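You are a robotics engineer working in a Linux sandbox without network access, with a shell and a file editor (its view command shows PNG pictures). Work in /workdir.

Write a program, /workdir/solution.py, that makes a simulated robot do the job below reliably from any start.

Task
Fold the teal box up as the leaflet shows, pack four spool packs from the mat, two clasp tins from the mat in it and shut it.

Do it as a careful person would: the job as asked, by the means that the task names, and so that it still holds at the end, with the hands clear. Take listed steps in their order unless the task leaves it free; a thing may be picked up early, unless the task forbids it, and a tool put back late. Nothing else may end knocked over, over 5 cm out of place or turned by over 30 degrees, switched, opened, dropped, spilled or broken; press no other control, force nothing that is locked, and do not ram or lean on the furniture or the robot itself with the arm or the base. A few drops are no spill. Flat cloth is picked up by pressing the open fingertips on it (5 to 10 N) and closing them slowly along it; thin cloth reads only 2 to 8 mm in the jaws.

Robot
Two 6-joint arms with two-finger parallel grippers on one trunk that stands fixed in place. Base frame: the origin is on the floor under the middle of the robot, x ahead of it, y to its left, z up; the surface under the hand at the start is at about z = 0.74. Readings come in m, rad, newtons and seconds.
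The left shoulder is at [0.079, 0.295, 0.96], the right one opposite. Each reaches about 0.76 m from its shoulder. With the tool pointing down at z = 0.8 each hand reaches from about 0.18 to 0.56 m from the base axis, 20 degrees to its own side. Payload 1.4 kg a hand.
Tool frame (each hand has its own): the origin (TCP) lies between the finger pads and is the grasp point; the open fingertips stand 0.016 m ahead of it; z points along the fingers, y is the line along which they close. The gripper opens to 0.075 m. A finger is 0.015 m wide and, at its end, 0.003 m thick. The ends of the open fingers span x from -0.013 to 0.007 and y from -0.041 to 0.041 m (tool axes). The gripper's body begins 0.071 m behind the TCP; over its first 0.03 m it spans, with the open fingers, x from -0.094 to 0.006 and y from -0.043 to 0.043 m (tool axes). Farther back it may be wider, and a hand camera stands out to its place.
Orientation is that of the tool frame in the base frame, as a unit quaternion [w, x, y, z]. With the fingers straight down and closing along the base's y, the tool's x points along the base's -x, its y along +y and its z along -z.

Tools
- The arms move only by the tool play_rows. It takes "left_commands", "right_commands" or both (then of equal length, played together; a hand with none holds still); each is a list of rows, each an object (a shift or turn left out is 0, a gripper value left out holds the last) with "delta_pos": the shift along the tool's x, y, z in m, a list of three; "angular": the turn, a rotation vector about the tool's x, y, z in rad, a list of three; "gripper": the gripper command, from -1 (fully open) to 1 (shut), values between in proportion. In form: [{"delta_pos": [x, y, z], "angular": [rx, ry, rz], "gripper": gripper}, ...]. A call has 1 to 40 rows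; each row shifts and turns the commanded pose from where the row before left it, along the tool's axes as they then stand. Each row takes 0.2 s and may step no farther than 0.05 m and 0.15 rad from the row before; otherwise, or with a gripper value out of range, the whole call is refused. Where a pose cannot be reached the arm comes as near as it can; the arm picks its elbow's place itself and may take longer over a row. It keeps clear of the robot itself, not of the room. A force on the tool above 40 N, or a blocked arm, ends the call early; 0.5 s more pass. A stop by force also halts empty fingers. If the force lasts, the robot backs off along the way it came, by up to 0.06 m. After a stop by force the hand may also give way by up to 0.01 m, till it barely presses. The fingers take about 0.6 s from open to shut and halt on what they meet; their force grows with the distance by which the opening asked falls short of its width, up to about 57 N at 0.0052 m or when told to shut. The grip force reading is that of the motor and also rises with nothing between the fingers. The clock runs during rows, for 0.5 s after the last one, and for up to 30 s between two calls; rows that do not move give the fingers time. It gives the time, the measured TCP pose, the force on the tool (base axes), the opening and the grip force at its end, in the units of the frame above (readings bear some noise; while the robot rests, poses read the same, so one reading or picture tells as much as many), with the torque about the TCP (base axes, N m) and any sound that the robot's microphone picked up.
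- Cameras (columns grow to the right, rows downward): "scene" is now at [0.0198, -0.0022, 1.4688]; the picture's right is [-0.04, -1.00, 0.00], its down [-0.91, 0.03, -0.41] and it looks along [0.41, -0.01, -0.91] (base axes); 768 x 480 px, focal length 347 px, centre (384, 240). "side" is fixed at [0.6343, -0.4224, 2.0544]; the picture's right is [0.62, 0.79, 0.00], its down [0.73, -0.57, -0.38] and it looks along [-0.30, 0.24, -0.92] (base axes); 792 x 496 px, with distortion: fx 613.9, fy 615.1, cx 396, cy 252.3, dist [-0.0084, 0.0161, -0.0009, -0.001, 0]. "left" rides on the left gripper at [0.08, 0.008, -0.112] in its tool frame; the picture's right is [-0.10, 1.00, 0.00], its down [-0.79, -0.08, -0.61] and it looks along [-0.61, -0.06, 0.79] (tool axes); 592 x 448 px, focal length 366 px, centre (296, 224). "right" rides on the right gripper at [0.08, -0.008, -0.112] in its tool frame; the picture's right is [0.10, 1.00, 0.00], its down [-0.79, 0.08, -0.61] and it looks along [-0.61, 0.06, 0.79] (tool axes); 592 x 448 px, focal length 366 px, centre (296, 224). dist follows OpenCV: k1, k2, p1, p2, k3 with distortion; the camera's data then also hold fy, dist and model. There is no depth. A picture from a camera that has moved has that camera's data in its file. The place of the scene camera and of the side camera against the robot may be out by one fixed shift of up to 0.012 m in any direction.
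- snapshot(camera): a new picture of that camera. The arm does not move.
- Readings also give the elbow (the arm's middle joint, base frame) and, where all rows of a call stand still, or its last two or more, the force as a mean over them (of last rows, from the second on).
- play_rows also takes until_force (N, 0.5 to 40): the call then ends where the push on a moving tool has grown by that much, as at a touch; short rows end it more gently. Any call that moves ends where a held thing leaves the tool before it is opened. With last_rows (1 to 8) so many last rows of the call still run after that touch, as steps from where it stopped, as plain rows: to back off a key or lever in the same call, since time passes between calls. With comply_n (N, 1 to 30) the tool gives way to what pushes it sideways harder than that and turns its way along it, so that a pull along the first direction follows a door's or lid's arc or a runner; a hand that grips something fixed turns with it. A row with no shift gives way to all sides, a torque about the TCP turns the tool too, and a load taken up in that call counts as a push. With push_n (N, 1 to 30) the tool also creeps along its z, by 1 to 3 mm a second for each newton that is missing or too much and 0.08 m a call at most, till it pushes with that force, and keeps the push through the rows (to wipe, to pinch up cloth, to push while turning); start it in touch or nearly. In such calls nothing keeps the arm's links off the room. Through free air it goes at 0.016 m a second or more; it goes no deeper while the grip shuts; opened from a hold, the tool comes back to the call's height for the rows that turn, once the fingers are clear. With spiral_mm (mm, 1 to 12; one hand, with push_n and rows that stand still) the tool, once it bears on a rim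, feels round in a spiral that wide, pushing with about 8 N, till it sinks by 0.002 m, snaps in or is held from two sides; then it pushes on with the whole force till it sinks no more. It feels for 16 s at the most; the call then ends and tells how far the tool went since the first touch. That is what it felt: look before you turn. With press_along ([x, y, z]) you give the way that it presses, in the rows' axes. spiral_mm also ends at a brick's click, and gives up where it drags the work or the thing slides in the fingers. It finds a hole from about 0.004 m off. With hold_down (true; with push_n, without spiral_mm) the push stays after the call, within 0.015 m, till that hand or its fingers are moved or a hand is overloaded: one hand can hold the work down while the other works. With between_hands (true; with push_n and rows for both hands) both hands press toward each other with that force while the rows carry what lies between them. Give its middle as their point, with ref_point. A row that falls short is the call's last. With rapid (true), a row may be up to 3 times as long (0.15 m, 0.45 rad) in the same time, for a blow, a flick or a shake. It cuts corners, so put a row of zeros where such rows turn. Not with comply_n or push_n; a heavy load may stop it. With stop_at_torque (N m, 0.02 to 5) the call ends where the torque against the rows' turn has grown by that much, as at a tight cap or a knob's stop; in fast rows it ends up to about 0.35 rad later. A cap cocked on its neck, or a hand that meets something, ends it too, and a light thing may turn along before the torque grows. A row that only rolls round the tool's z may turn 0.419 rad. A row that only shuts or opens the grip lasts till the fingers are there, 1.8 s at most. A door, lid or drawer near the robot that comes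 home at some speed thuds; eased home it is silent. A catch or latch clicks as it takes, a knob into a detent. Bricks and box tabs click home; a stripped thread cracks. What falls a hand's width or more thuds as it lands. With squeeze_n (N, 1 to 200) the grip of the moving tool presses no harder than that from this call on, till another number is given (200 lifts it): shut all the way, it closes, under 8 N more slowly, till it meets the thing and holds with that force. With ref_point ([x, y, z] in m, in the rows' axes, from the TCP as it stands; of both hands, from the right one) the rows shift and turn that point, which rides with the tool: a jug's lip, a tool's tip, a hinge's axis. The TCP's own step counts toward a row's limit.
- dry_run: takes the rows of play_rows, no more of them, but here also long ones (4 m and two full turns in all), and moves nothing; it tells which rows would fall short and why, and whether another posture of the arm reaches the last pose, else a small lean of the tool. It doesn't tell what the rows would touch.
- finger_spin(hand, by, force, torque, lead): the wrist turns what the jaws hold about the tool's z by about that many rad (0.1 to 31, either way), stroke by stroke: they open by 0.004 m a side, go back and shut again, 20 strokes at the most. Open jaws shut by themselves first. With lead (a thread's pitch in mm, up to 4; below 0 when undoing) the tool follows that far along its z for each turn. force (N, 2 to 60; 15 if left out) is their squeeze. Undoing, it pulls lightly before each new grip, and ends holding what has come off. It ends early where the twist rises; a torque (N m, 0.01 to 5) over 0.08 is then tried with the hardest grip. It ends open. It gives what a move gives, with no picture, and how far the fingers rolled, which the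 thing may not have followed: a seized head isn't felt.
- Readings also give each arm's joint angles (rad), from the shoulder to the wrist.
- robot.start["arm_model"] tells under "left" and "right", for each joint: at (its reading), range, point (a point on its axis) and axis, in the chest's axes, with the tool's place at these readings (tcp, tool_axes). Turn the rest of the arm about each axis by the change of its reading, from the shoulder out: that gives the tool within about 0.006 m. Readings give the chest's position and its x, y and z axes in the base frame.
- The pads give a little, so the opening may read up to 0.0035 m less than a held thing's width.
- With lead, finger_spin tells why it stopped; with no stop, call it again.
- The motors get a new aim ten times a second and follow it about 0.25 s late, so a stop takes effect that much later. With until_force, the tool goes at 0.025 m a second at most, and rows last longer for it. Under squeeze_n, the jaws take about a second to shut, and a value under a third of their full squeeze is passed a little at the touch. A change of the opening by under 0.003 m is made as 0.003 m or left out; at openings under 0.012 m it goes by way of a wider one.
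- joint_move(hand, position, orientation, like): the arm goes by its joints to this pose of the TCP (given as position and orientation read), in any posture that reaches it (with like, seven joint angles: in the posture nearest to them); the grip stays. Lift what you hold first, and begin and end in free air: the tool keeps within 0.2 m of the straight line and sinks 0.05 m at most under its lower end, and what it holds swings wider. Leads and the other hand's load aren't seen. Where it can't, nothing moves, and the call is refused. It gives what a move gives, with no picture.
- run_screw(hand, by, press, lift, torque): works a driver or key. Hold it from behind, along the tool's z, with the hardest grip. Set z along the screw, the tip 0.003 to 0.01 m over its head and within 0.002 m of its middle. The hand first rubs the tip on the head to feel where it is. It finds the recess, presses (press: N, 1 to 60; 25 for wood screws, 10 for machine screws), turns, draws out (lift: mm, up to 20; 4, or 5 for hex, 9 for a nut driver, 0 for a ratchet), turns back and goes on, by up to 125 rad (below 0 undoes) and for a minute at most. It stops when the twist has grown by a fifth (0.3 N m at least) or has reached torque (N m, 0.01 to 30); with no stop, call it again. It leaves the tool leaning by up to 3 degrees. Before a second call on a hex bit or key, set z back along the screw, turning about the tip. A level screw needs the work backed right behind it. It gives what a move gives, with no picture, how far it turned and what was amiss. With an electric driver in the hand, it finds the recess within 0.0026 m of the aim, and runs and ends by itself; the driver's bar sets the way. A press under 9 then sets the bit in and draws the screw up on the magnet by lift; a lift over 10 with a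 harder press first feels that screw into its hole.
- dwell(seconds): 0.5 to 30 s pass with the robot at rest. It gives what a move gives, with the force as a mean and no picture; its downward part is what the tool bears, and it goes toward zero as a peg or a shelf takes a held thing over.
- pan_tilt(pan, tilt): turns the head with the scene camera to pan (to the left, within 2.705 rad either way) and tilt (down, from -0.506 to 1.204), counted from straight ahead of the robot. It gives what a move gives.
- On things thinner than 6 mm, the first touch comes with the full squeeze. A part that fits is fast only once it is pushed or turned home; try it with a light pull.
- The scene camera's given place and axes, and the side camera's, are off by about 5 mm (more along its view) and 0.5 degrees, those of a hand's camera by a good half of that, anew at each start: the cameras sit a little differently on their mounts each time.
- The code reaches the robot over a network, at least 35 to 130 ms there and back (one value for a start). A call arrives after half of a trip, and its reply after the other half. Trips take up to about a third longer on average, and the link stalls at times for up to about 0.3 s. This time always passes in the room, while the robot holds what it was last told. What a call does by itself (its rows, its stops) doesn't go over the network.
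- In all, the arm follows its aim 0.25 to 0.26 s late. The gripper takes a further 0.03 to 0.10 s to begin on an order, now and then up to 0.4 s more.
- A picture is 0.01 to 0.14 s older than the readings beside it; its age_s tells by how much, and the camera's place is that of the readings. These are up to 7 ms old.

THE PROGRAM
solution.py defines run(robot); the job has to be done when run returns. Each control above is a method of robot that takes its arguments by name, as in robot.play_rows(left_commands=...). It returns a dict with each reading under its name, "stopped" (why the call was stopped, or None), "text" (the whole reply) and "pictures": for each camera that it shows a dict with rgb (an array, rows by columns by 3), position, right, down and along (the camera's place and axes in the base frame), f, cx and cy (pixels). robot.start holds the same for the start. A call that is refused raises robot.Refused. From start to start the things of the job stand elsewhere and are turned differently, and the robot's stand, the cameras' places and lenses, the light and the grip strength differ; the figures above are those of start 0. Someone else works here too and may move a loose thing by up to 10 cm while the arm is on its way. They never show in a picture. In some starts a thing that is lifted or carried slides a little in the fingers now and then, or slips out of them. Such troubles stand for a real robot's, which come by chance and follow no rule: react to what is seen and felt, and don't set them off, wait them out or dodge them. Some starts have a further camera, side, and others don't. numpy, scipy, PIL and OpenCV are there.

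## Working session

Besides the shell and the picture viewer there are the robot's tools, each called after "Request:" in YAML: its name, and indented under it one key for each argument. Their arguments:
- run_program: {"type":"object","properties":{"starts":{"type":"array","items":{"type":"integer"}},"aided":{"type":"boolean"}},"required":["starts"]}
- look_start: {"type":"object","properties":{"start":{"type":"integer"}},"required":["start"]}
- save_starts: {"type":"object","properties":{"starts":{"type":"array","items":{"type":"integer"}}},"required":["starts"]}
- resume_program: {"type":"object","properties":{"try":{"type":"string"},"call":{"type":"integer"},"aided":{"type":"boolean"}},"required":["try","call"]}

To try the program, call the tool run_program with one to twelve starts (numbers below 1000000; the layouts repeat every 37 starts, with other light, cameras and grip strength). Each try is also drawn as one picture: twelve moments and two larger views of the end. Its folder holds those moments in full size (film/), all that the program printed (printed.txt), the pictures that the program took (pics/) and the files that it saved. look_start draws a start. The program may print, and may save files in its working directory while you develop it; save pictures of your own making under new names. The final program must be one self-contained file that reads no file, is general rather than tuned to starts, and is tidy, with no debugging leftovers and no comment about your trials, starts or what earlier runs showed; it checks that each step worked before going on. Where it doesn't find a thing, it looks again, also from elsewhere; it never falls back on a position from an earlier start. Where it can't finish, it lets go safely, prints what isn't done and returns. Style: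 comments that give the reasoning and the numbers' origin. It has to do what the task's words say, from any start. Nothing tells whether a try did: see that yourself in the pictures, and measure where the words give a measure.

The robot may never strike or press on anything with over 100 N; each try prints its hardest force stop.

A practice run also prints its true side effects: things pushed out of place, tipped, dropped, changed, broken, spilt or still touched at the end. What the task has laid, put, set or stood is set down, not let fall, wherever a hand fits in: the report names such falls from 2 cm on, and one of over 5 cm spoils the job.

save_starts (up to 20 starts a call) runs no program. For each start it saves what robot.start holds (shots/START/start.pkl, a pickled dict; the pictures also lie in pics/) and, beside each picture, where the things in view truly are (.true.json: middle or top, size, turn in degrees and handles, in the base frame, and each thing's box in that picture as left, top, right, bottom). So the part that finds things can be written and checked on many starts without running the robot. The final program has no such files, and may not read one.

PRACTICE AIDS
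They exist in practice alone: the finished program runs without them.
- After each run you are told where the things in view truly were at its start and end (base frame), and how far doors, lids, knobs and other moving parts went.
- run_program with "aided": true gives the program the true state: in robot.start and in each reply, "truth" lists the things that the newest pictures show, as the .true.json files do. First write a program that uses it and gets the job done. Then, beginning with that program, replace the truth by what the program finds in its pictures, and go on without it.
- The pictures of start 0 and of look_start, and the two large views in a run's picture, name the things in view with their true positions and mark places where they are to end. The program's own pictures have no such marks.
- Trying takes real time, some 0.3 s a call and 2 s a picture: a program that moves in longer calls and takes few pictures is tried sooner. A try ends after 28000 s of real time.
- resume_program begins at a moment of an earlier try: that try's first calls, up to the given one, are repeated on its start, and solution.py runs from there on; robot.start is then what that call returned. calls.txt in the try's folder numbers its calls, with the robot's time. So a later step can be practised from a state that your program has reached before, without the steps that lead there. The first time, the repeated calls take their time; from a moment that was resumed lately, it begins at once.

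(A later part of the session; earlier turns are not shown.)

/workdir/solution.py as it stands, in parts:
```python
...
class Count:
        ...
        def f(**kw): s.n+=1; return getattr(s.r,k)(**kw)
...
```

```bash
cd /workdir && ls dev runs && cat dev/k0.py dev/l1.py
```

```text
dev:
base0.py
e1.py
e10.py
e11.py
e12.py
e13.py
e14.py
e2.py
e3.py
e4.py
e5.py
e6.py
e7.py
e8.py
e9.py
f1.py
geo.py
k0.py
kin.py
l1.py
m0.py
mock.py
mon.py
rect.py
summ.py
t0.py
t1.py
t2.py
t3.py
t4.py
t5.py
t6.py
t7.py

runs:
003_start0
004_start0
005_start1
005_start2
006_start9
007_start9
008_start9
009_start9
010_start9
011_start9
012_start9
013_start9
014_start9
015_start9
016_start9
017_start9
018_start9
019_start9
020_start9
021_start9
022_start9
023_start9
024_start9
import numpy as np, cv2, pickle, time
from scipy.spatial.transform import Rotation as Rot
D=np.radians
def quat_R(q): return Rot.from_quat([q[1], q[2], q[3], q[0]]).as_matrix()
def Rx(a): c,s=np.cos(a),np.sin(a); return np.array([[1,0,0],[0,c,-s],[0,s,c]])
def Ry(a): c,s=np.cos(a),np.sin(a); return np.array([[c,0,s],[0,1,0],[-s,0,c]])
def Rz(a): c,s=np.cos(a),np.sin(a); return np.array([[c,-s,0],[s,c,0],[0,0,1]])
def rotvec(R): return Rot.from_matrix(R).as_rotvec()
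def expm(v): return Rot.from_rotvec(v).as_matrix()
DOWN = np.array([[-1.,0,0],[0,1,0],[0,0,-1]])
BASE={'left':np.array([0.06,0.3,0.96]),'right':np.array([0.06,-0.3,0.96])}
TOOL0=np.array([[0,0,1.],[0,1,0],[-1,0,0]])
QLO=np.array([-2.58,-1.535,0.035-np.pi/2,-1.535,-1.535,-2.059]); QHI=np.array([2.58,2.059,3.054-np.pi/2,1.535,1.535,2.059])
def fk(h,q,full=False):
    R1=Rz(q[0]); p2=BASE[h]+R1@[0.02,0,0]; R2=R1@Ry(q[1]); p3=p2+R2@[0,0,0.264]
    R3=R2@Ry(q[2]); p4=p3+R3@[0.245,0,0.06]; R4=R3@Ry(q[3]); p5=p4+R4@[0.074,0,0]
    R5=R4@Rz(q[4]); R6=R5@Rx(q[5]); p=p5+R6@[0.1663,0,-0.044]
    if full: return p,R6@TOOL0,np.array([BASE[h],p2,p3,p4,p5,p5]),np.array([R1[:,2],R1[:,1],R1[:,1],R1[:,1],R4[:,2],R5[:,0]])
    return p,R6@TOOL0
def jac(h,q):
    p,R,P,A=fk(h,q,True); return np.vstack([np.cross(A,p-P).T,A.T])
L2=np.hypot(0.245,0.06); A2=np.arctan2(0.06,0.245)
def ik(h,p,R):
    w=p-R@[0.044,0,0.1663]-BASE[h]; q1=np.arctan2(w[1],w[0]); M=Rz(-q1)@R@TOOL0.T
    z=M[:,0]; q5=np.arcsin(np.clip(z[1],-1,1)); pitch=np.arctan2(-z[2],z[0])
    if pitch<-np.pi/2: pitch+=2*np.pi
    N=Rz(-q5)@Ry(-pitch)@M; q6=np.arctan2(N[2,1],N[1,1])
    r=np.hypot(w[0],w[1])-0.02-0.074*np.cos(pitch); zz=w[2]+0.074*np.sin(pitch); d=np.hypot(r,zz)
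    c=(0.264**2+d*d-L2*L2)/(2*0.264*d)
    if abs(c)>1: return None
    q2=np.arctan2(r,zz)-np.arccos(c)
    er,ez=r-0.264*np.sin(q2),zz-0.264*np.cos(q2); f=np.arctan2(-ez,er)+A2
    return np.array([q1,q2,f-q2,pitch-f,q5,q6])
def qread(h,r):
    a=r[h+'_joint angles']; s=1 if h=='right' else -1
    return np.array([s*a[0],a[1],a[3]-np.pi/2,a[4],-s*(a[5]-np.pi/2),s*a[6]])

FRIC=np.array([0.0085,0.022,0.020,0.021,0.020,0.014])
MR={'left':expm([-0.4966,-0.5472,1.6017]),'right':expm([-0.5334,-0.4836,1.4156])}
MT={'left':np.array([0.08,0.0078,-0.1115]),'right':np.array([0.08,-0.0078,-0.1115])}
SAG=np.array([0,0.0012,0.001,0.006,0.011,0]); LASH=np.array([0.0035,0.0005,0.0003,0.001,0.0028,0.0015])
KP=np.array([80,80,80,10,10,10.]); TIP=0.016; ZT=0.74
def gtorque(h,q):
    p,R,P,A=fk(h,q,True)
    com=np.array([(P[1]+P[2])/2,(P[2]+P[3])/2,(P[3]+P[4])/2,P[4],P[4]+R[:,2]*0.07]); m=np.array([1.2,0.9,0.45,0.4,0.7])*9.8
    out=np.zeros(6)
    for j in range(6):
        k=max(0,j-1); d=(m[k:,None]*(com[k:]-P[j])).sum(0); out[j]=A[j,1]*d[0]-A[j,0]*d[1]
    return out
class Arm:
    def __init__(s,h,r):
        s.h=h; s.dq=np.zeros(6); s.shift=np.zeros(3); s.mr=np.zeros(3); s.mt=np.zeros(3); s.dir=np.zeros(6); s.bias=np.zeros(6); s.wr=np.zeros(6); s.flex=np.zeros(6)
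        s.read(r); s.cmd=(np.array(r[h+'_position']),quat_R(r[h+'_orientation'])); s.qdes=s.q.copy(); s.gap=s.gap_now
        s.goal=s.pose()
    def read(s,r):
        h=s.h; s.q=qread(h,r); s.gap_now=r[h+'_finger_gap']; s.F=np.array(r[h+'_wrist_force']); s.gf=r[h+'_gripper_force']
        for _ in range(1):
            p,R=fk(h,s.q); J=jac(h,s.q); e=np.r_[np.array(r[h+'_position'])-p,rotvec(quat_R(r[h+'_orientation'])@R.T)]
            W=1/np.array([1e-4]*3+[1e-3]*3)**2; s.q=s.q+np.linalg.solve(J.T@(J*W[:,None])+np.eye(6)/5e-4**2,J.T@(W*e))
    def true_of(s,q,d):
        p,R=fk(s.h,q+s.dq+SAG*gtorque(s.h,q)-LASH*d); return p+s.shift+R[:,2]*TIP,R
    def pose(s): return s.true_of(s.q-s.flex,s.dir)
    def solve(s,p,R):
        q=ik(s.h,p-s.shift-R[:,2]*TIP,R)
        if q is None: return None
        q=q-s.dq; return q-SAG*gtorque(s.h,q)
    def row(s,q,gap,wr=None,ff=1.0):
        if wr is not None: s.wr=wr
        _,R=fk(s.h,q+s.dq); push=jac(s.h,q+s.dq).T@np.r_[s.wr[:3],s.wr[3:]+np.cross(R[:,2]*TIP,s.wr[:3])]*(1/KP+SAG); s.flex=push*SAG/(1/KP+SAG)
        s.dir=np.clip(s.dir+(q-s.qdes)/0.003,-1,1); s.qdes=q
        p,R=fk(s.h,np.clip(q+(FRIC*ff+LASH)*s.dir+s.bias+push,QLO,QHI)); p0,R0=s.cmd
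        d=R0.T@(p-p0); a=rotvec(R0.T@R); k=min(1,0.0495/(np.linalg.norm(d)+1e-9),0.148/(np.linalg.norm(a)+1e-9))
        d,a=d*k,a*k; s.cmd=(p0+R0@d,R0@expm(a)); s.gap=gap
        return {'delta_pos':d.tolist(),'angular':a.tolist(),'gripper':float(np.clip(1-2*gap/0.075,-1,1))}
LOG=[]
class Count:
    def __init__(s,r): s.__dict__.update(r=r,n=0)
    def __getattr__(s,k):
        def f(**kw): s.n+=1; return getattr(s.r,k)(**kw)
        return f
class Bot:
    def __init__(s,robot):
        s.r=Count(robot); s.last=robot.start; s.arm={h:Arm(h,robot.start) for h in('left','right')}; s.L=s.arm['left']; s.R=s.arm['right']
    @property
    def n(s): return s.r.n
    def save(s): pickle.dump({h:A.__dict__ for h,A in s.arm.items()},open(f'state{s.n}.pkl','wb'))
    def load(s,run,n):
        import glob
        for h,d in pickle.load(open(glob.glob(f'/workdir/runs/{run}*/state{n}.pkl')[0],'rb')).items(): s.arm[h].__dict__.update(d)
        s.r.n=n
    def play(s,Q,**kw):
        n=max(len(v) for v in Q.values())
        for i0 in range(0,n,40):
            a={h+'_commands':[s.arm[h].row(*v[min(i,len(v)-1)]) for i in range(i0,min(n,i0+40))] for h,v in Q.items()}
            s.last=r=s.r.play_rows(**a,**kw)
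            for A in s.arm.values(): A.read(r)
            for h,A in s.arm.items(): LOG.append((s.n,h,h in Q,ik(h,*A.cmd),A.q.copy(),A.F.copy(),np.array(r[h+'_wrist_torque']),A.dir.copy()))
            pickle.dump(LOG,open('log.pkl','wb'))
            odd=[(k,v) for k,v in r.items() if k not in KNOWN and 'allow a turn' not in k and not k.startswith(('left_','right_'))]
            if r['stopped'] or odd: print('   !',s.n,str(r['stopped'] or odd)[:150])
            if r['stopped'] or any('reach' in k for k,v in odd):
                for h in Q:
                    A=s.arm[h]; A.cmd=fk(h,A.q); A.qdes=A.q.copy(); A.goal=A.pose(); A.dir[:]=0; A.wr=np.zeros(6)
                raise RuntimeError('stopped')
        s.save(); return True
    def line(s,h,pts,v=0.015,w=0.09,gv=0.006):
        A=s.arm[h]; p0,R0=A.goal; g0=A.gap; w0=A.wr; out=[]
        for t in pts:
            p,R=np.array(t[0],float),t[1]; g=t[2] if len(t)>2 else g0; a=rotvec(R0.T@R); w1=np.r_[t[3],0,0,0][:6] if len(t)>3 else np.zeros(6)
            n=max(1,int(np.ceil(max(np.linalg.norm(w1[:3]-w0[:3])/3,np.linalg.norm(p-p0)/v,np.linalg.norm(a)/w,abs(g-g0)/gv)-1e-6)))
            for i in range(1,n+1):
                q=A.solve(p0+(p-p0)*i/n,R0@expm(a*i/n))
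                if q is None or (q<QLO).any() or (q>QHI).any(): raise RuntimeError(f'unreachable {h} {p} {q}')
                out.append((q,g0+(g-g0)*i/n,w0+(w1-w0)*i/n))
            p0,R0,g0,w0=p,R,g,w1
        A.goal=(p0,R0); return out
    def go(s,left=None,right=None,v=0.015,w=0.09,gv=0.006,**kw):
        Q={h:s.line(h,t if isinstance(t,list) else [t],v,w,gv) for h,t in(('left',left),('right',right)) if t is not None}
        return s.play({h:x+[x[-1]] for h,x in Q.items()},**kw)
    def jgo(s,left=None,right=None):
        Q={}
        for h,t in(('left',left),('right',right)):
            if t is None: continue
            A=s.arm[h]; q=t if isinstance(t,np.ndarray) else A.solve(np.array(t[0],float),t[1]); g=t[2] if not isinstance(t,np.ndarray) and len(t)>2 else A.gap
            if q is None or (q<QLO).any() or (q>QHI).any(): raise RuntimeError(f'unreachable {h} {t} {q}')
            tw=jac(h,(q+A.qdes)/2)@(q-A.qdes); n=int(max(np.linalg.norm(tw[:3])/0.025,np.linalg.norm(tw[3:])/0.09))+3
            Q[h]=[(A.qdes+(q-A.qdes)*min(1,i/(n-1)),g,np.zeros(6)) for i in range(1,n+1)]; A.goal=A.true_of(q,0*q); A.bias[:]=0
        return s.play(Q)
    def trim(s,*hs,n=2):
        for _ in range(n):
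            Q={}
            for h in hs:
                A=s.arm[h]; e=A.qdes+LASH*A.dir-A.q; use=np.abs(e)>np.array([.001,.0012,.0012,.003,.003,.005])
                if not use.any(): continue
                A.bias+=np.where(use,e,0); A.dir=np.where(use,np.sign(e),A.dir); Q[h]=[(A.qdes,A.gap)]*2
            if Q: s.play(Q)
    def snap(s,c): return s.r.snapshot(camera=c)['pictures'][c]
    def truth(s):
        T={t['name'][9:]:t for t in s.last.get('truth',[]) if t['name'].startswith('teal box')}
        b=T.get('',{}); return f"{np.round(np.array(b.get('centre',[0,0]))[:2]*1000).astype(int)} {b.get('yaw',0):.0f} t{b.get('tilt')} "+' '.join(f"{''.join(w[0] for w in k.split())}={t['now']:.0f}" for k,t in sorted(T.items()) if 'now' in t and abs(t['now'])>1.5)
    def say(s,tag,h):
        A=s.arm[h]; p,R=A.pose(); print(s.n,tag,'e',((p-A.goal[0])*1000).round().astype(int),'g%.1f/%.0f'%(A.gap_now*1000,A.gf),'F',A.F.round().astype(int),s.truth())
KNOWN={'arm_model','stops so far','stopped','text','clock','chest position','chest axes','head pan, tilt','truth','pictures'}
PARK={'left':np.array([0.6,0.1,0,1.4,0,0]),'right':np.array([-0.7,0.1,0,1.4,0,0])}
def cal9(b):
    b.R.dq=D([0.15,-1.3,0.3,-5.93,0.42,-2.74]); b.R.shift=np.array([-22.4,0,0.7])/1000; b.R.mr=D([-0.46,0.24,0.18]); b.R.mt=np.array([-0.4,-3.2,0.3])/1000
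    b.L.dq=D([0.51,-0.17,-0.2,-0.15,-2.22,-6.05]); b.L.shift=np.array([0.3,7.4,2.1])/1000; b.L.mr=D([-0.04,0.07,-0.01]); b.L.mt=np.array([-3.4,1,2.1])/1000
    for A in b.arm.values(): A.goal=A.pose()
def tool(z,x):
    z=np.array(z,float); z/=np.linalg.norm(z); x=np.array(x,float); x-=z*(x@z); x/=np.linalg.norm(x); return np.array([x,np.cross(z,x),z]).T
class Frame:
    def __init__(s,x,y,a): s.o=np.array([x,y,ZT]); s.R=Rz(a); s.u,s.v,s.z=s.R.T
    def p(s,u,v,z): return s.o+s.R@[u,v,z]
def true_frame(b):
    t=[t for t in b.last['truth'] if t['name']=='teal box'][0]; return Frame(t['centre'][0],t['centre'][1],D(t['yaw']-180))
```

```bash
cd /workdir && cat dev/f1.py dev/e14.py dev/mock.py dev/mon.py
```

```text
def ang(b,name): return ([t['now'] for t in b.last['truth'] if t['name']=='teal box '+name]+[0])[0]
UP=np.array([0,0,1.])
class Crease:
    def __init__(s,o,e,x,L):
        s.o,s.e,s.L=np.array(o),np.array(e),L; s.a=np.cross(e,UP); s.R0=tool(-UP,x); s.sy=np.sign(s.R0[:,1]@e)
    def inner(s,d,t,g,N,dz=0,cmd=None,k=1):
        R=expm(s.a*D(t))@s.R0; half=R[:,1]*s.sy*(g+0.003)/2; F=-UP*N
        return (s.o-s.e*d+UP*(0.003+dz+0.002*max(0,np.sin(D(t))))+half,R,g if cmd is None else cmd,np.r_[F,np.cross(-half*k,F)])
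    def arc(s,th,d,N,sq,h0=0,cmd=None):
        x,z=d+s.L*np.cos(D(th)),s.L*np.sin(D(th))-0.003; r=np.hypot(x,z); g=np.sqrt(r*r-h0*h0)-0.003
        return s.inner(d,np.degrees(np.arctan2(z,x)-np.arcsin(h0/r)),g,N,0,g-sq if cmd is None else cmd)
    def tip(s,A):
        p,R=A.pose(); q=p-R[:,1]*s.sy*(A.gap_now+0.003)/2-s.o
        return -q@s.e,q[2],np.degrees(np.arctan2(R[:,2]@s.e,-R[:,2]@UP))
def tell(b,C,tag,h='right'):
    A=b.arm[h]; d,z,t=C.tip(A); print(b.n,tag,'d%.0f z%.0f t%.0f g%.1f/%.0f Fz%.0f'%(d*1000,z*1000,t,A.gap_now*1000,A.gf,A.F[2]),b.truth())
def first(b,C,top=45):
    d=0.073-C.L
    b.jgo(right=C.inner(d,-2.5,0.075,0,0.03))
    b.go(right=[C.inner(d,-2.5,0.075,0),C.inner(d,-2.5,0.075,0,-0.006),C.inner(d,-2.5,0.075,19,k=0.6)],v=0.005)
    b.go(right=C.arc(0,d-0.001,19,0.004),gv=0.004,squeeze_n=200); tell(b,C,'shut')
    b.go(right=[C.arc(th,d-0.003,19,0.005) for th in (5,10,15,20)],w=0.05); tell(b,C,'20')
    if top>20:
        b.go(right=[C.arc(th,d-0.003-(th-20)*0.0003,19-(th-20)*0.2,0.005) for th in np.arange(25,top+1,5)],w=0.05); tell(b,C,'top')
    d1,z,t=C.tip(b.R); b.go(right=C.inner(d1,t,min(0.075,b.R.gap_now+0.012),8)); b.go(right=C.inner(d,0,0.075,0,0.01)); tell(b,C,'let go')
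def stroke(b,C,t1,S=10,N=12,target=120):
    b.go(right=[C.inner(0.010,0,0.075,0,0.01),C.inner(0.010,0,0.075,0,-0.005),C.inner(0.010,0,0.075,N)],v=0.008)
    b.go(right=C.inner(0.008,0,0.052,N,cmd=0),gv=1,squeeze_n=S); tell(b,C,'squeeze')
    t=0
    while t<t1:
        g=b.R.gap_now; d,z,_=C.tip(b.R); rel=np.degrees(np.arccos(min(1,max(0,g-0.002)/C.L))); t=min(t1,t+15,target-rel)
        b.go(right=C.inner(0.002,t,g,N,cmd=0),w=0.06); tell(b,C,'t%.0f rel%.0f'%(t,rel))
        if t+rel>=target-1: break
    g=b.R.gap_now; d,z,t=C.tip(b.R)
    b.go(right=C.inner(0.002,t,min(0.075,g+0.03),6),gv=0.015,squeeze_n=200); b.go(right=C.inner(0.008,0,0.075,0,0.01)); tell(b,C,'let go')
    return g<0.01
def run(robot):
    np.set_printoptions(precision=4,suppress=True,linewidth=200)
    b=Bot(robot); cal9(b)
    b.jgo(left=PARK['left'],right=PARK['right']); b.r.pan_tilt(pan=-0.2,tilt=1.152); b.snap('scene')
    for sg,t1 in((1,52),(-1,36)):
        def crease():
            B=true_frame(b); return Crease(B.p(sg*0.0965,-0.01,0),sg*B.u,-B.v,0.053)
        first(b,crease())
        for k in range(5):
            if stroke(b,crease(),t1): break
        p,R=b.R.goal; b.go(right=(p+UP*0.07,R))
# kinematic stand-in for the robot: catches unreachable poses and typos before a real try
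import sys,pickle,json,glob,copy,numpy as np
ns={}; exec(open('/workdir/dev/k0.py').read(),ns)
class Mock:
    class Refused(Exception): pass
    def __init__(s,n):
        s.start=pickle.load(open(f'/workdir/shots/{n}/start.pkl','rb')); th={}
        for f in glob.glob(f'/workdir/shots/{n}/pics/*.true.json'):
            for t in json.load(open(f))['things']: th[t['name'],tuple(t.get('centre',t.get('top',[])))]=t
        s.start['truth']=list(th.values()); s.r=dict(s.start); s.n=0; s.rows=0
        s.pose={h:[np.array(s.r[h+'_position']),ns['quat_R'](s.r[h+'_orientation'])] for h in('left','right')}
    def play_rows(s,**kw):
        s.n+=1
        for h in('left','right'):
            for row in kw.get(h+'_commands') or []:
                p,R=s.pose[h]; s.pose[h]=[p+R@row['delta_pos'],R@ns['expm'](row['angular'])]; s.r[h+'_finger_gap']=(1-row['gripper'])*0.0375
            p,R=s.pose[h]; q=ns['ik'](h,p,R); k=1 if h=='right' else -1
            s.r[h+'_position']=p.tolist(); s.r[h+'_orientation']=np.roll(ns['Rot'].from_matrix(R).as_quat(),1).tolist()
            s.r[h+'_joint angles']=[k*q[0],q[1],0,q[2]+np.pi/2,q[3],-k*q[4]+np.pi/2,k*q[5]]
        s.r['stopped']=None; s.r['pictures']={}; return dict(s.r)
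    def snapshot(s,camera): return {'pictures':s.start['pictures']}
    def pan_tilt(s,**k): return dict(s.r)
    def dwell(s,**k): return dict(s.r)
if __name__=='__main__':
    import runpy,os; os.makedirs('/tmp/mock',exist_ok=True); os.chdir('/tmp/mock')
    m=Mock(int(sys.argv[1])); runpy.run_path('/workdir/solution.py')['run'](m); print('calls',m.n)
import sys,glob,cv2,numpy as np
# usage: mon.py run cam(s) [first last] [cols] -> view/a.png
run=glob.glob(f'/workdir/runs/{sys.argv[1]}*')[0]; cams=sys.argv[2].split(',')
a,b=(int(sys.argv[3]),int(sys.argv[4])) if len(sys.argv)>4 else (1,9999); cols=int(sys.argv[5]) if len(sys.argv)>5 else 3
fs=[f for f in sorted(glob.glob(run+'/pics/*.png')) if f.split('_')[-1][:-4] in cams and a<=int(f.split('/')[-1].split('_')[0])<=b]
w=min(592,1776//cols); h=int(w*448/592); ims=[]
for f in fs:
    im=cv2.imread(f)
    if 'scene' in f: im=im[110:362,218:551]
    if 'side' in f: im=im[150:440,240:623]
    im=cv2.resize(im,(w,h),interpolation=cv2.INTER_CUBIC if im.shape[1]<w else cv2.INTER_AREA); cv2.putText(im,f.split('/')[-1][:-4],(3,16),0,0.55,(0,255,255),2); ims.append(im)
while len(ims)%cols: ims.append(ims[0]*0)
cv2.imwrite('/workdir/view/a.png',np.vstack([np.hstack(ims[i:i+cols]) for i in range(0,len(ims),cols)])); print(len(fs))
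```

View /workdir/start0/pics/000_scene.png

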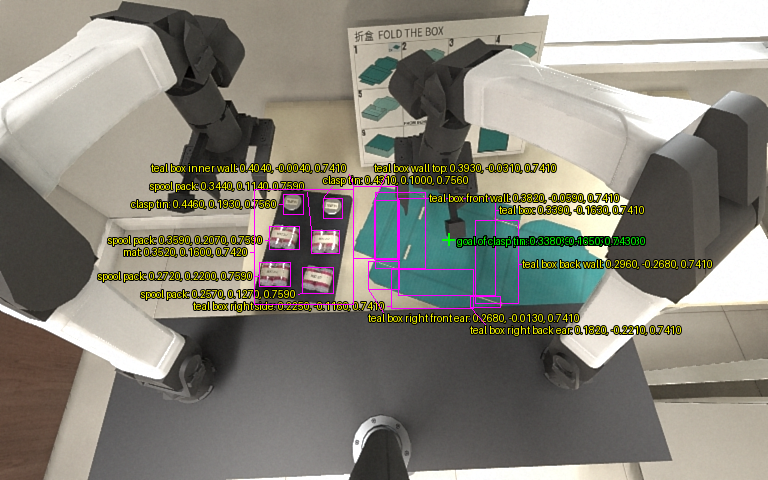

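```bash
cd /workdir && sed -i 's/p,R=b.R.goal; b.go(right=(p+UP\*0.07,R))/p,R=b.R.goal; b.go(right=(p+UP*0.06-np.array([0.04,0,0]),R))/' dev/e14.py && cat > mk.sh <<'E'
#!/bin/bash
# mk.sh start files...
s=$1; shift; cd /workdir; cat $(for f in "$@"; do echo dev/$f.py; done) > solution.py && python3 dev/mock.py $s | tail -${T:-2}
E
chmod +x mk.sh; ./mk.sh 9 k0 l1 f1 e14
```

```text
30 let go d9 z17 t-2 g75.0/0 Fz0 [ 397 -143] -173 t0 
calls 29
```

Request:
run_program:
  starts: [9]
  aided: true

```text
start 9: the program ran to its end; ended at 72 s after 32 calls; force stops 0; side effects: none; picture: runs/025_start9/film.png
truly, at the start (base frame, m): teal box middle [0.397, -0.143, 0.741], turned -173.0 degrees; spool pack middle [0.456, 0.171, 0.759], turned -85.0 degrees; teal box inside top [0.397, -0.145, 0.743], turned -173.0 degrees; spool pack middle [0.368, 0.173, 0.759], turned -96.0 degrees; spool pack middle [0.371, 0.267, 0.759], turned -87.0 degrees; spool pack middle [0.459, 0.265, 0.759], turned -93.0 degrees; clasp tin middle [0.544, 0.169, 0.756], turned -91.0 degrees; clasp tin middle [0.547, 0.263, 0.756], turned -91.0 degrees; teal box right front ear middle [0.262, -0.046, 0.741], turned to -0.0 degrees (shut 90.0, open 0.0); teal box wall top middle [0.38, -0.001, 0.741], turned to -0.0 degrees (shut 90.0, open 0.0); teal box front wall middle [0.384, -0.03, 0.741], turned to -0.0 degrees (shut 90.0, open 0.0); teal box inner wall middle [0.377, 0.028, 0.741], turned to -0.0 degrees (shut 90.0, open 0.0); teal box right side middle [0.275, -0.157, 0.741], turned to 0.0 degrees (shut 90.0, open 0.0); mat middle [0.457, 0.218, 0.742], turned -91.0 degrees; teal box right back ear middle [0.288, -0.269, 0.741], turned to 0.0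 degrees (shut 90.0, open 0.0); teal box left front ear middle [0.506, -0.017, 0.741], turned to -0.0 degrees (shut 90.0, open 0.0)
truly, at the end (base frame, m): teal box middle [0.39, -0.139, 0.741], turned -173.0 degrees; spool pack middle [0.456, 0.171, 0.759], turned -85.0 degrees; teal box inside top [0.39, -0.141, 0.743], turned -173.0 degrees; spool pack middle [0.368, 0.173, 0.759], turned -96.0 degrees; spool pack middle [0.371, 0.267, 0.759], turned -87.0 degrees; spool pack middle [0.459, 0.265, 0.759], turned -93.0 degrees; clasp tin middle [0.544, 0.169, 0.756], turned -91.0 degrees; clasp tin middle [0.547, 0.263, 0.756], turned -91.0 degrees; teal box right side middle [0.268, -0.154, 0.742], turned to 0.1 degrees (shut 90.0, open 0.0); teal box right back ear middle [0.282, -0.266, 0.742], turned to 0.1 degrees (shut 90.0, open 0.0); teal box right front ear middle [0.254, -0.042, 0.742], turned to 0.0 degrees (shut 90.0, open 0.0); teal box back wall middle [0.404, -0.251, 0.742], turned to 0.0 degrees (shut 90.0, open 0.0); teal box front wall middle [0.376, -0.026, 0.742], turned to 0.1 degrees (shut 90.0, open 0.0); teal box wall top middle [0.372, 0.003, 0.742], turned to 0.0 degrees (shut 90.0, open 0.0); teal box right lid wing middle [0.306, -0.376, 0.742], turned to 0.0 degrees (shut 90.0, open 0.0); teal box inner wall middle [0.369, 0.032, 0.742], turned to 0.0 degrees (shut 90.0, open 0.0)
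truly, parts that move: teal box right front ear turns from 90 (shut) to 0 (open) degrees: -0 at the start, -0 to -0 on the way, 0 at the end; teal box wall top turns from 90 (shut) to 0 (open) degrees: -0 at the start, -0 to -0 on the way, 0 at the end; teal box front wall turns from 90 (shut) to 0 (open) degrees: -0 at the start, -0 to 0.1 on the way, 0.1 at the end; teal box inner wall turns from 90 (shut) to 0 (open) degrees: -0 at the start, -0 to -0 on the way, 0 at the end; teal box right side turns from 90 (shut) to 0 (open) degrees: 0 at the start, 0 to 0.1 on the way, 0.1 at the end; teal box right back ear turns from 90 (shut) to 0 (open) degrees: 0 at the start, 0 to 0.1 on the way, 0.1 at the end; teal box left front ear turns from 90 (shut) to 0 (open) degrees: -0 at the start, -0 to 0.2 on the way, 0.2 at the end; teal box right lid wing turns from 90 (shut) to 0 (open) degrees: 0 at the start, 0 to 0 on the way, 0 at the end
6 shut d17 z9 t-2 g64.7/0 Fz20 [ 397 -143] -173 t0 
7 20 d18 z7 t12 g61.2/0 Fz19 [ 397 -143] -173 t0 
8 top d16 z6 t35 g50.2/0 Fz15 [ 397 -143] -173 t0 
10 let go d14 z15 t1 g74.6/0 Fz1 [ 398 -143] -173 t0 
12 squeeze d2 z6 t-0 g31.9/2 Fz12 [ 402 -141] -174 t0 
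13 t15 rel56 d-1 z5 t13 g0.0/18 Fz9 [ 406 -140] -174 t0 
14 t30 rel90 d0 z5 t31 g0.0/18 Fz9 [ 406 -140] -174 t0 
16 let go d6 z11 t0 g75.0/0 Fz1 [ 403 -141] -174 t0 
20 shut d12 z6 t-2 g64.7/0 Fz22 [ 400 -141] -174 t0 
21 20 d11 z6 t14 g61.2/0 Fz22 [ 400 -141] -174 t0 
22 top d10 z6 t36 g49.7/0 Fz16 [ 399 -140] -174 t0 
24 let go d16 z12 t0 g75.0/0 Fz-2 [ 399 -140] -174 t0 
26 squeeze d4 z4 t1 g49.7/0 Fz16 [ 397 -140] -173 t0 
27 t15 rel26 d-3 z5 t13 g18.7/0 Fz10 [ 392 -139] -173 t0 
28 t30 rel72 d-4 z5 t30 g0.0/40 Fz12 [ 388 -138] -173 t0 
29 t30 rel90 d-4 z5 t31 g0.0/41 Fz14 [ 388 -138] -173 t0 
31 let go d6 z11 t0 g74.6/0 Fz-4 [ 390 -139] -173 t0
```

```bash
cd /workdir && cat dev/e13.py; cat runs/024_start9/printed.txt; cat runs/023_start9/printed.txt | head -40
```

```text
def ang(b,name): return [t['now'] for t in b.last['truth'] if t['name']=='teal box '+name][0]
def run(robot):
    np.set_printoptions(precision=4,suppress=True,linewidth=200)
    b=Bot(robot); cal9(b)
    b.jgo(left=PARK['left'],right=PARK['right']); b.r.pan_tilt(pan=-0.2,tilt=1.152); b.snap('scene')
    R0=tool(-true_frame(b).z,-true_frame(b).v); sg=-1
    def inner(d,t,g,N,dz=0,cmd=None,k=1):
        R=expm(-sg*B.v*D(t))@R0; yin=-sg*R[:,1]*np.sign(R[:,1]@B.u); F=np.array([0,0,-N])
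        return (B.p(sg*(0.0965-d),-0.02,0.003+dz)-yin*(g+0.003)/2,R,g if cmd is None else cmd,np.r_[F,np.cross(yin*(g+0.003)/2*k,F)])
    def arc(th,d,N,sq,h0):
        x,z=d+0.053*np.cos(D(th)),0.053*np.sin(D(th))-0.003; r=np.hypot(x,z); g=np.sqrt(r*r-h0*h0)-0.003
        return inner(d,np.degrees(np.arctan2(z,x)-np.arcsin(h0/r)),g,N,0,g-sq)
    for top in (20,45,64):
        B=true_frame(b); f0=max(0,ang(b,'right side')); h0=0.053*np.sin(D(f0))
        b.jgo(right=inner(0.02,-2.5,0.075,0,0.03))
        b.go(right=[inner(0.02,-2.5,0.075,0),inner(0.02,-2.5,0.075,0,-0.006),inner(0.02,-2.5,0.075,20,k=0.6)],v=0.005)
        b.go(right=arc(f0,0.019,20,0.004,h0),gv=0.004); b.say('shut','right')
        for th in np.linspace(f0,top,5)[1:]:
            b.go(right=arc(th,0.017,20-max(0,th-f0-25)*0.25,0.005,h0),w=0.05); b.say('%.0f'%th,'right')
        p=arc(top,0.017,8,-0.012,h0); b.go(right=(p[0],p[1],min(0.075,p[2]),p[3])); b.go(right=inner(0.018,0,0.075,0,0.03)); b.say('let go','right')
    R=expm(B.v*D(-15))@tool(-B.z,-B.v); yin=R[:,1]*np.sign(R[:,1]@B.u)
    P=lambda u,z,F=(0,0,0):(B.p(u,-0.07,z)+yin*0.039,R,0.075,B.R@np.array(F,float))
    b.jgo(right=P(-0.165,0.06)); B=true_frame(b)
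    Rl=Rz(D(-40))@Ry(D(-33))@DOWN
    b.jgo(left=(B.p(0.04,0.068,0.03),Rl,0.075)); b.go(left=[(B.p(0.04,0.068,-0.003),Rl),(B.p(0.04,0.068,0.003),Rl,0.075,[0,0,-9])],v=0.005); b.say('hold','left')
    def C(th,f=1.2):
        t=D(th); r=0.04; return P(-0.0965-r*np.cos(t),r*np.sin(t)-0.008*np.cos(t),(f*np.sin(t+0.5),0,f*np.cos(t+0.5)))
    b.go(right=P(-0.16,0.012))
    for th in (75,90,105,120,135,150):
        b.go(right=[C(t) for t in np.arange(30,th+1,5)],v=0.008); b.say(f'th {th}','right')
        if th in(90,135): b.snap('left')
        b.go(right=[C(t,0) for t in np.arange(th,29,-15)]+[P(-0.16,0.015)],v=0.01); b.say('back','right')
    b.r.dwell(seconds=10); b.go(right=P(-0.160,0.015)); b.say('later','right')
6 shut e [-3 -5  3] g66.0/3 F [-4 -1 23] [ 394 -143] -173 t0 
7 5 e [-2 -4  2] g65.3/21 F [-4  0 24] [ 394 -143] -173 t0 rs=6
8 10 e [-2 -3  3] g65.1/19 F [-3  0 25] [ 394 -143] -173 t0 rs=11
9 15 e [-2 -3  4] g64.7/17 F [-5  0 25] [ 394 -143] -173 t0 rs=16
10 20 e [-2 -3  3] g64.2/14 F [-5  0 24] [ 394 -143] -173 t0 rs=20
12 let go e [-1 -2  0] g74.1/0 F [ 5  2 -2] [ 394 -143] -173 t0 rs=3
15 shut e [-3 -7  3] g65.1/0 F [-3 -1 24] [ 391 -143] -173 t0 rs=3
16 14 e [-2 -5  3] g63.8/13 F [-5  0 24] [ 391 -143] -173 t0 rs=12
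17 24 e [-4 -5  3] g61.6/10 F [-4  1 23] [ 391 -143] -173 t0 rs=22
18 35 e [-5 -4  3] g59.6/7 F [-5 -2 21] [ 391 -143] -173 t0 rs=31
19 45 e [-6 -4  3] g57.2/3 F [-6 -2 18] [ 391 -143] -173 t0 rs=40
21 let go e [-2 -2  1] g73.5/0 F [ 4  3 -2] [ 391 -143] -173 t0 rs=14
24 shut e [-5 -6  2] g62.7/0 F [-5  2 24] [ 388 -143] -173 t0 rs=14
25 27 e [-3 -4  3] g60.9/12 F [-4 -1 24] [ 388 -143] -173 t0 rs=26
26 39 e [-5 -3  3] g57.4/4 F [-4 -1 22] [ 389 -143] -173 t0 rs=37
27 52 e [-7 -3  3] g55.0/2 F [-6  0 19] [ 389 -143] -173 t0 rs=48
28 64 e [-9 -2  2] g49.5/2 F [-8 -2 15] [ 392 -143] -173 t0 rs=52
30 let go e [-2 -3  0] g74.1/0 F [ 6  3 -3] [ 392 -143] -173 t0 rs=25
33 hold e [-1 -3  5] g75.0/0 F [ 2 -2  6] [ 393 -143] -173 t0 rs=25
35 th 75 e [-17  -7  -7] g74.4/2 F [-9 -2  1] [ 395 -142] -172 t0 rs=51
36 back e [-2 -2  1] g74.1/0 F [ 6  1 -2] [ 395 -142] -172 t0 rs=25
37 th 90 e [-22  -8 -10] g74.4/1 F [-9 -2 -1] [ 398 -142] -170 t0 rs=51
39 back e [-2 -1  0] g74.1/0 F [ 6  1 -3] [ 398 -142] -170 t0 rs=26
40 th 105 e [-26  -9 -10] g74.4/2 F [-10  -2   1] [ 403 -141] -167 t0 rs=49
41 back e [ 1 -2  1] g74.1/0 F [ 5  0 -3] [ 403 -141] -167 t0 rs=25
42 th 120 e [-33  -9 -12] g74.4/1 F [-11  -3   2] [ 408 -140] -164 t0 rs=41
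43 back e [-2 -2  0] g74.1/0 F [ 4  0 -2] [ 408 -140] -164 t0 rs=25
44 th 135 e [-2  0 -1] g73.9/0 F [-6 -2  3] [ 408 -140] -164 t0 rs=26
46 back e [-2 -2 -1] g74.1/0 F [ 5  1 -2] [ 408 -140] -164 t0 rs=26
47 th 150 e [-4  1  4] g73.7/0 F [-12  -3   9] [ 408 -139] -164 t0 rs=26
48 back e [-2 -1  0] g74.1/0 F [ 6  2 -3] [ 408 -139] -164 t0 rs=26
50 later e [-3 -1 -1] g74.1/0 F [ 4  1 -2] [ 408 -139] -164 t0 rs=26
5 press e [-2 -4  3] g74.8/0 F [ 3 -1 16] [ 397 -143] -173 t0 
6 shut e [-3 -4  3] g66.0/4 F [-3 -2 19] [ 393 -143] -173 t0 
7 5 e [-3 -4  2] g64.7/16 F [-4  1 25] [ 394 -143] -173 t0 rs=6
8 10 e [-3 -3  3] g61.8/12 F [-4  1 25] [ 394 -143] -173 t0 rs=10
9 20 e [-3 -2  4] g60.5/14 F [-5  0 25] [ 394 -143] -173 t0 rs=19
10 30 e [-3  0  3] g54.8/0 F [-6 -1 20] [ 395 -142] -173 t0 rs=3
11 40 e [-2  1  2] g51.0/0 F [-6 -1 18] [ 395 -142] -173 t0 rs=3
12 48 e [-1  2  1] g47.3/0 F [-6 -2 15] [ 395 -142] -173 t0 rs=3
13 let go e [-3 -2 -1] g72.6/0 F [ 5  3 -2] [ 395 -142] -173 t0 rs=3
16 hold e [-1 -1  4] g74.8/0 F [ 0  0 17] [ 395 -142] -173 t0 rs=3
18 under e [-8 -5 -6] g72.8/1 F [-6 -2  2] [ 395 -142] -173 t0 rs=3
20 th 45 e [8 4 5] g72.6/0 F [-2  1 -5] [ 397 -143] -173 t0 rs=5
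21 back e [ 0 -3  0] g72.6/0 F [ 4  1 -4] [ 397 -143] -173 t0 rs=5
22 th 60 e [10  4  6] g72.6/0 F [-2  1 -6] [ 397 -143] -173 t0 rs=5
23 back e [-2 -2 -1] g72.6/0 F [ 4  2 -3] [ 397 -143] -173 t0 rs=5
24 th 75 e [9 4 6] g72.6/0 F [-5 -2  1] [ 397 -143] -173 t0 rs=5
25 back e [-1 -2 -1] g72.6/0 F [ 5  2 -3] [ 397 -143] -173 t0 rs=5
26 th 90 e [4 1 0] g72.6/0 F [-5 -2  1] [ 397 -143] -173 t0 rs=5
29 back e [ 0 -3  0] g72.6/0 F [ 6  1 -4] [ 397 -143] -173 t0 rs=5
30 th 105 e [ 2  0 -2] g72.6/0 F [-6 -1  1] [ 397 -143] -173 t0 rs=5
31 back e [ 0 -2 -1] g72.6/0 F [ 5  1 -4] [ 397 -143] -173 t0 rs=5
32 th 120 e [ 2  2 -2] g72.6/0 F [-5 -1  2] [ 397 -143] -173 t0 rs=5
33 back e [-1 -2 -1] g72.6/0 F [ 5  2 -4] [ 397 -143] -173 t0 rs=5
34 th 135 e [-2  0 -5] g72.6/0 F [-6 -2  2] [ 397 -143] -172 t0 rs=5
37 back e [-2 -1 -1] g72.6/0 F [ 6  2 -2] [ 397 -143] -172 t0 rs=5
39 later e [-2 -1 -1] g72.6/0 F [ 4  1 -2] [ 397 -144] -172 t0 rs=5
```

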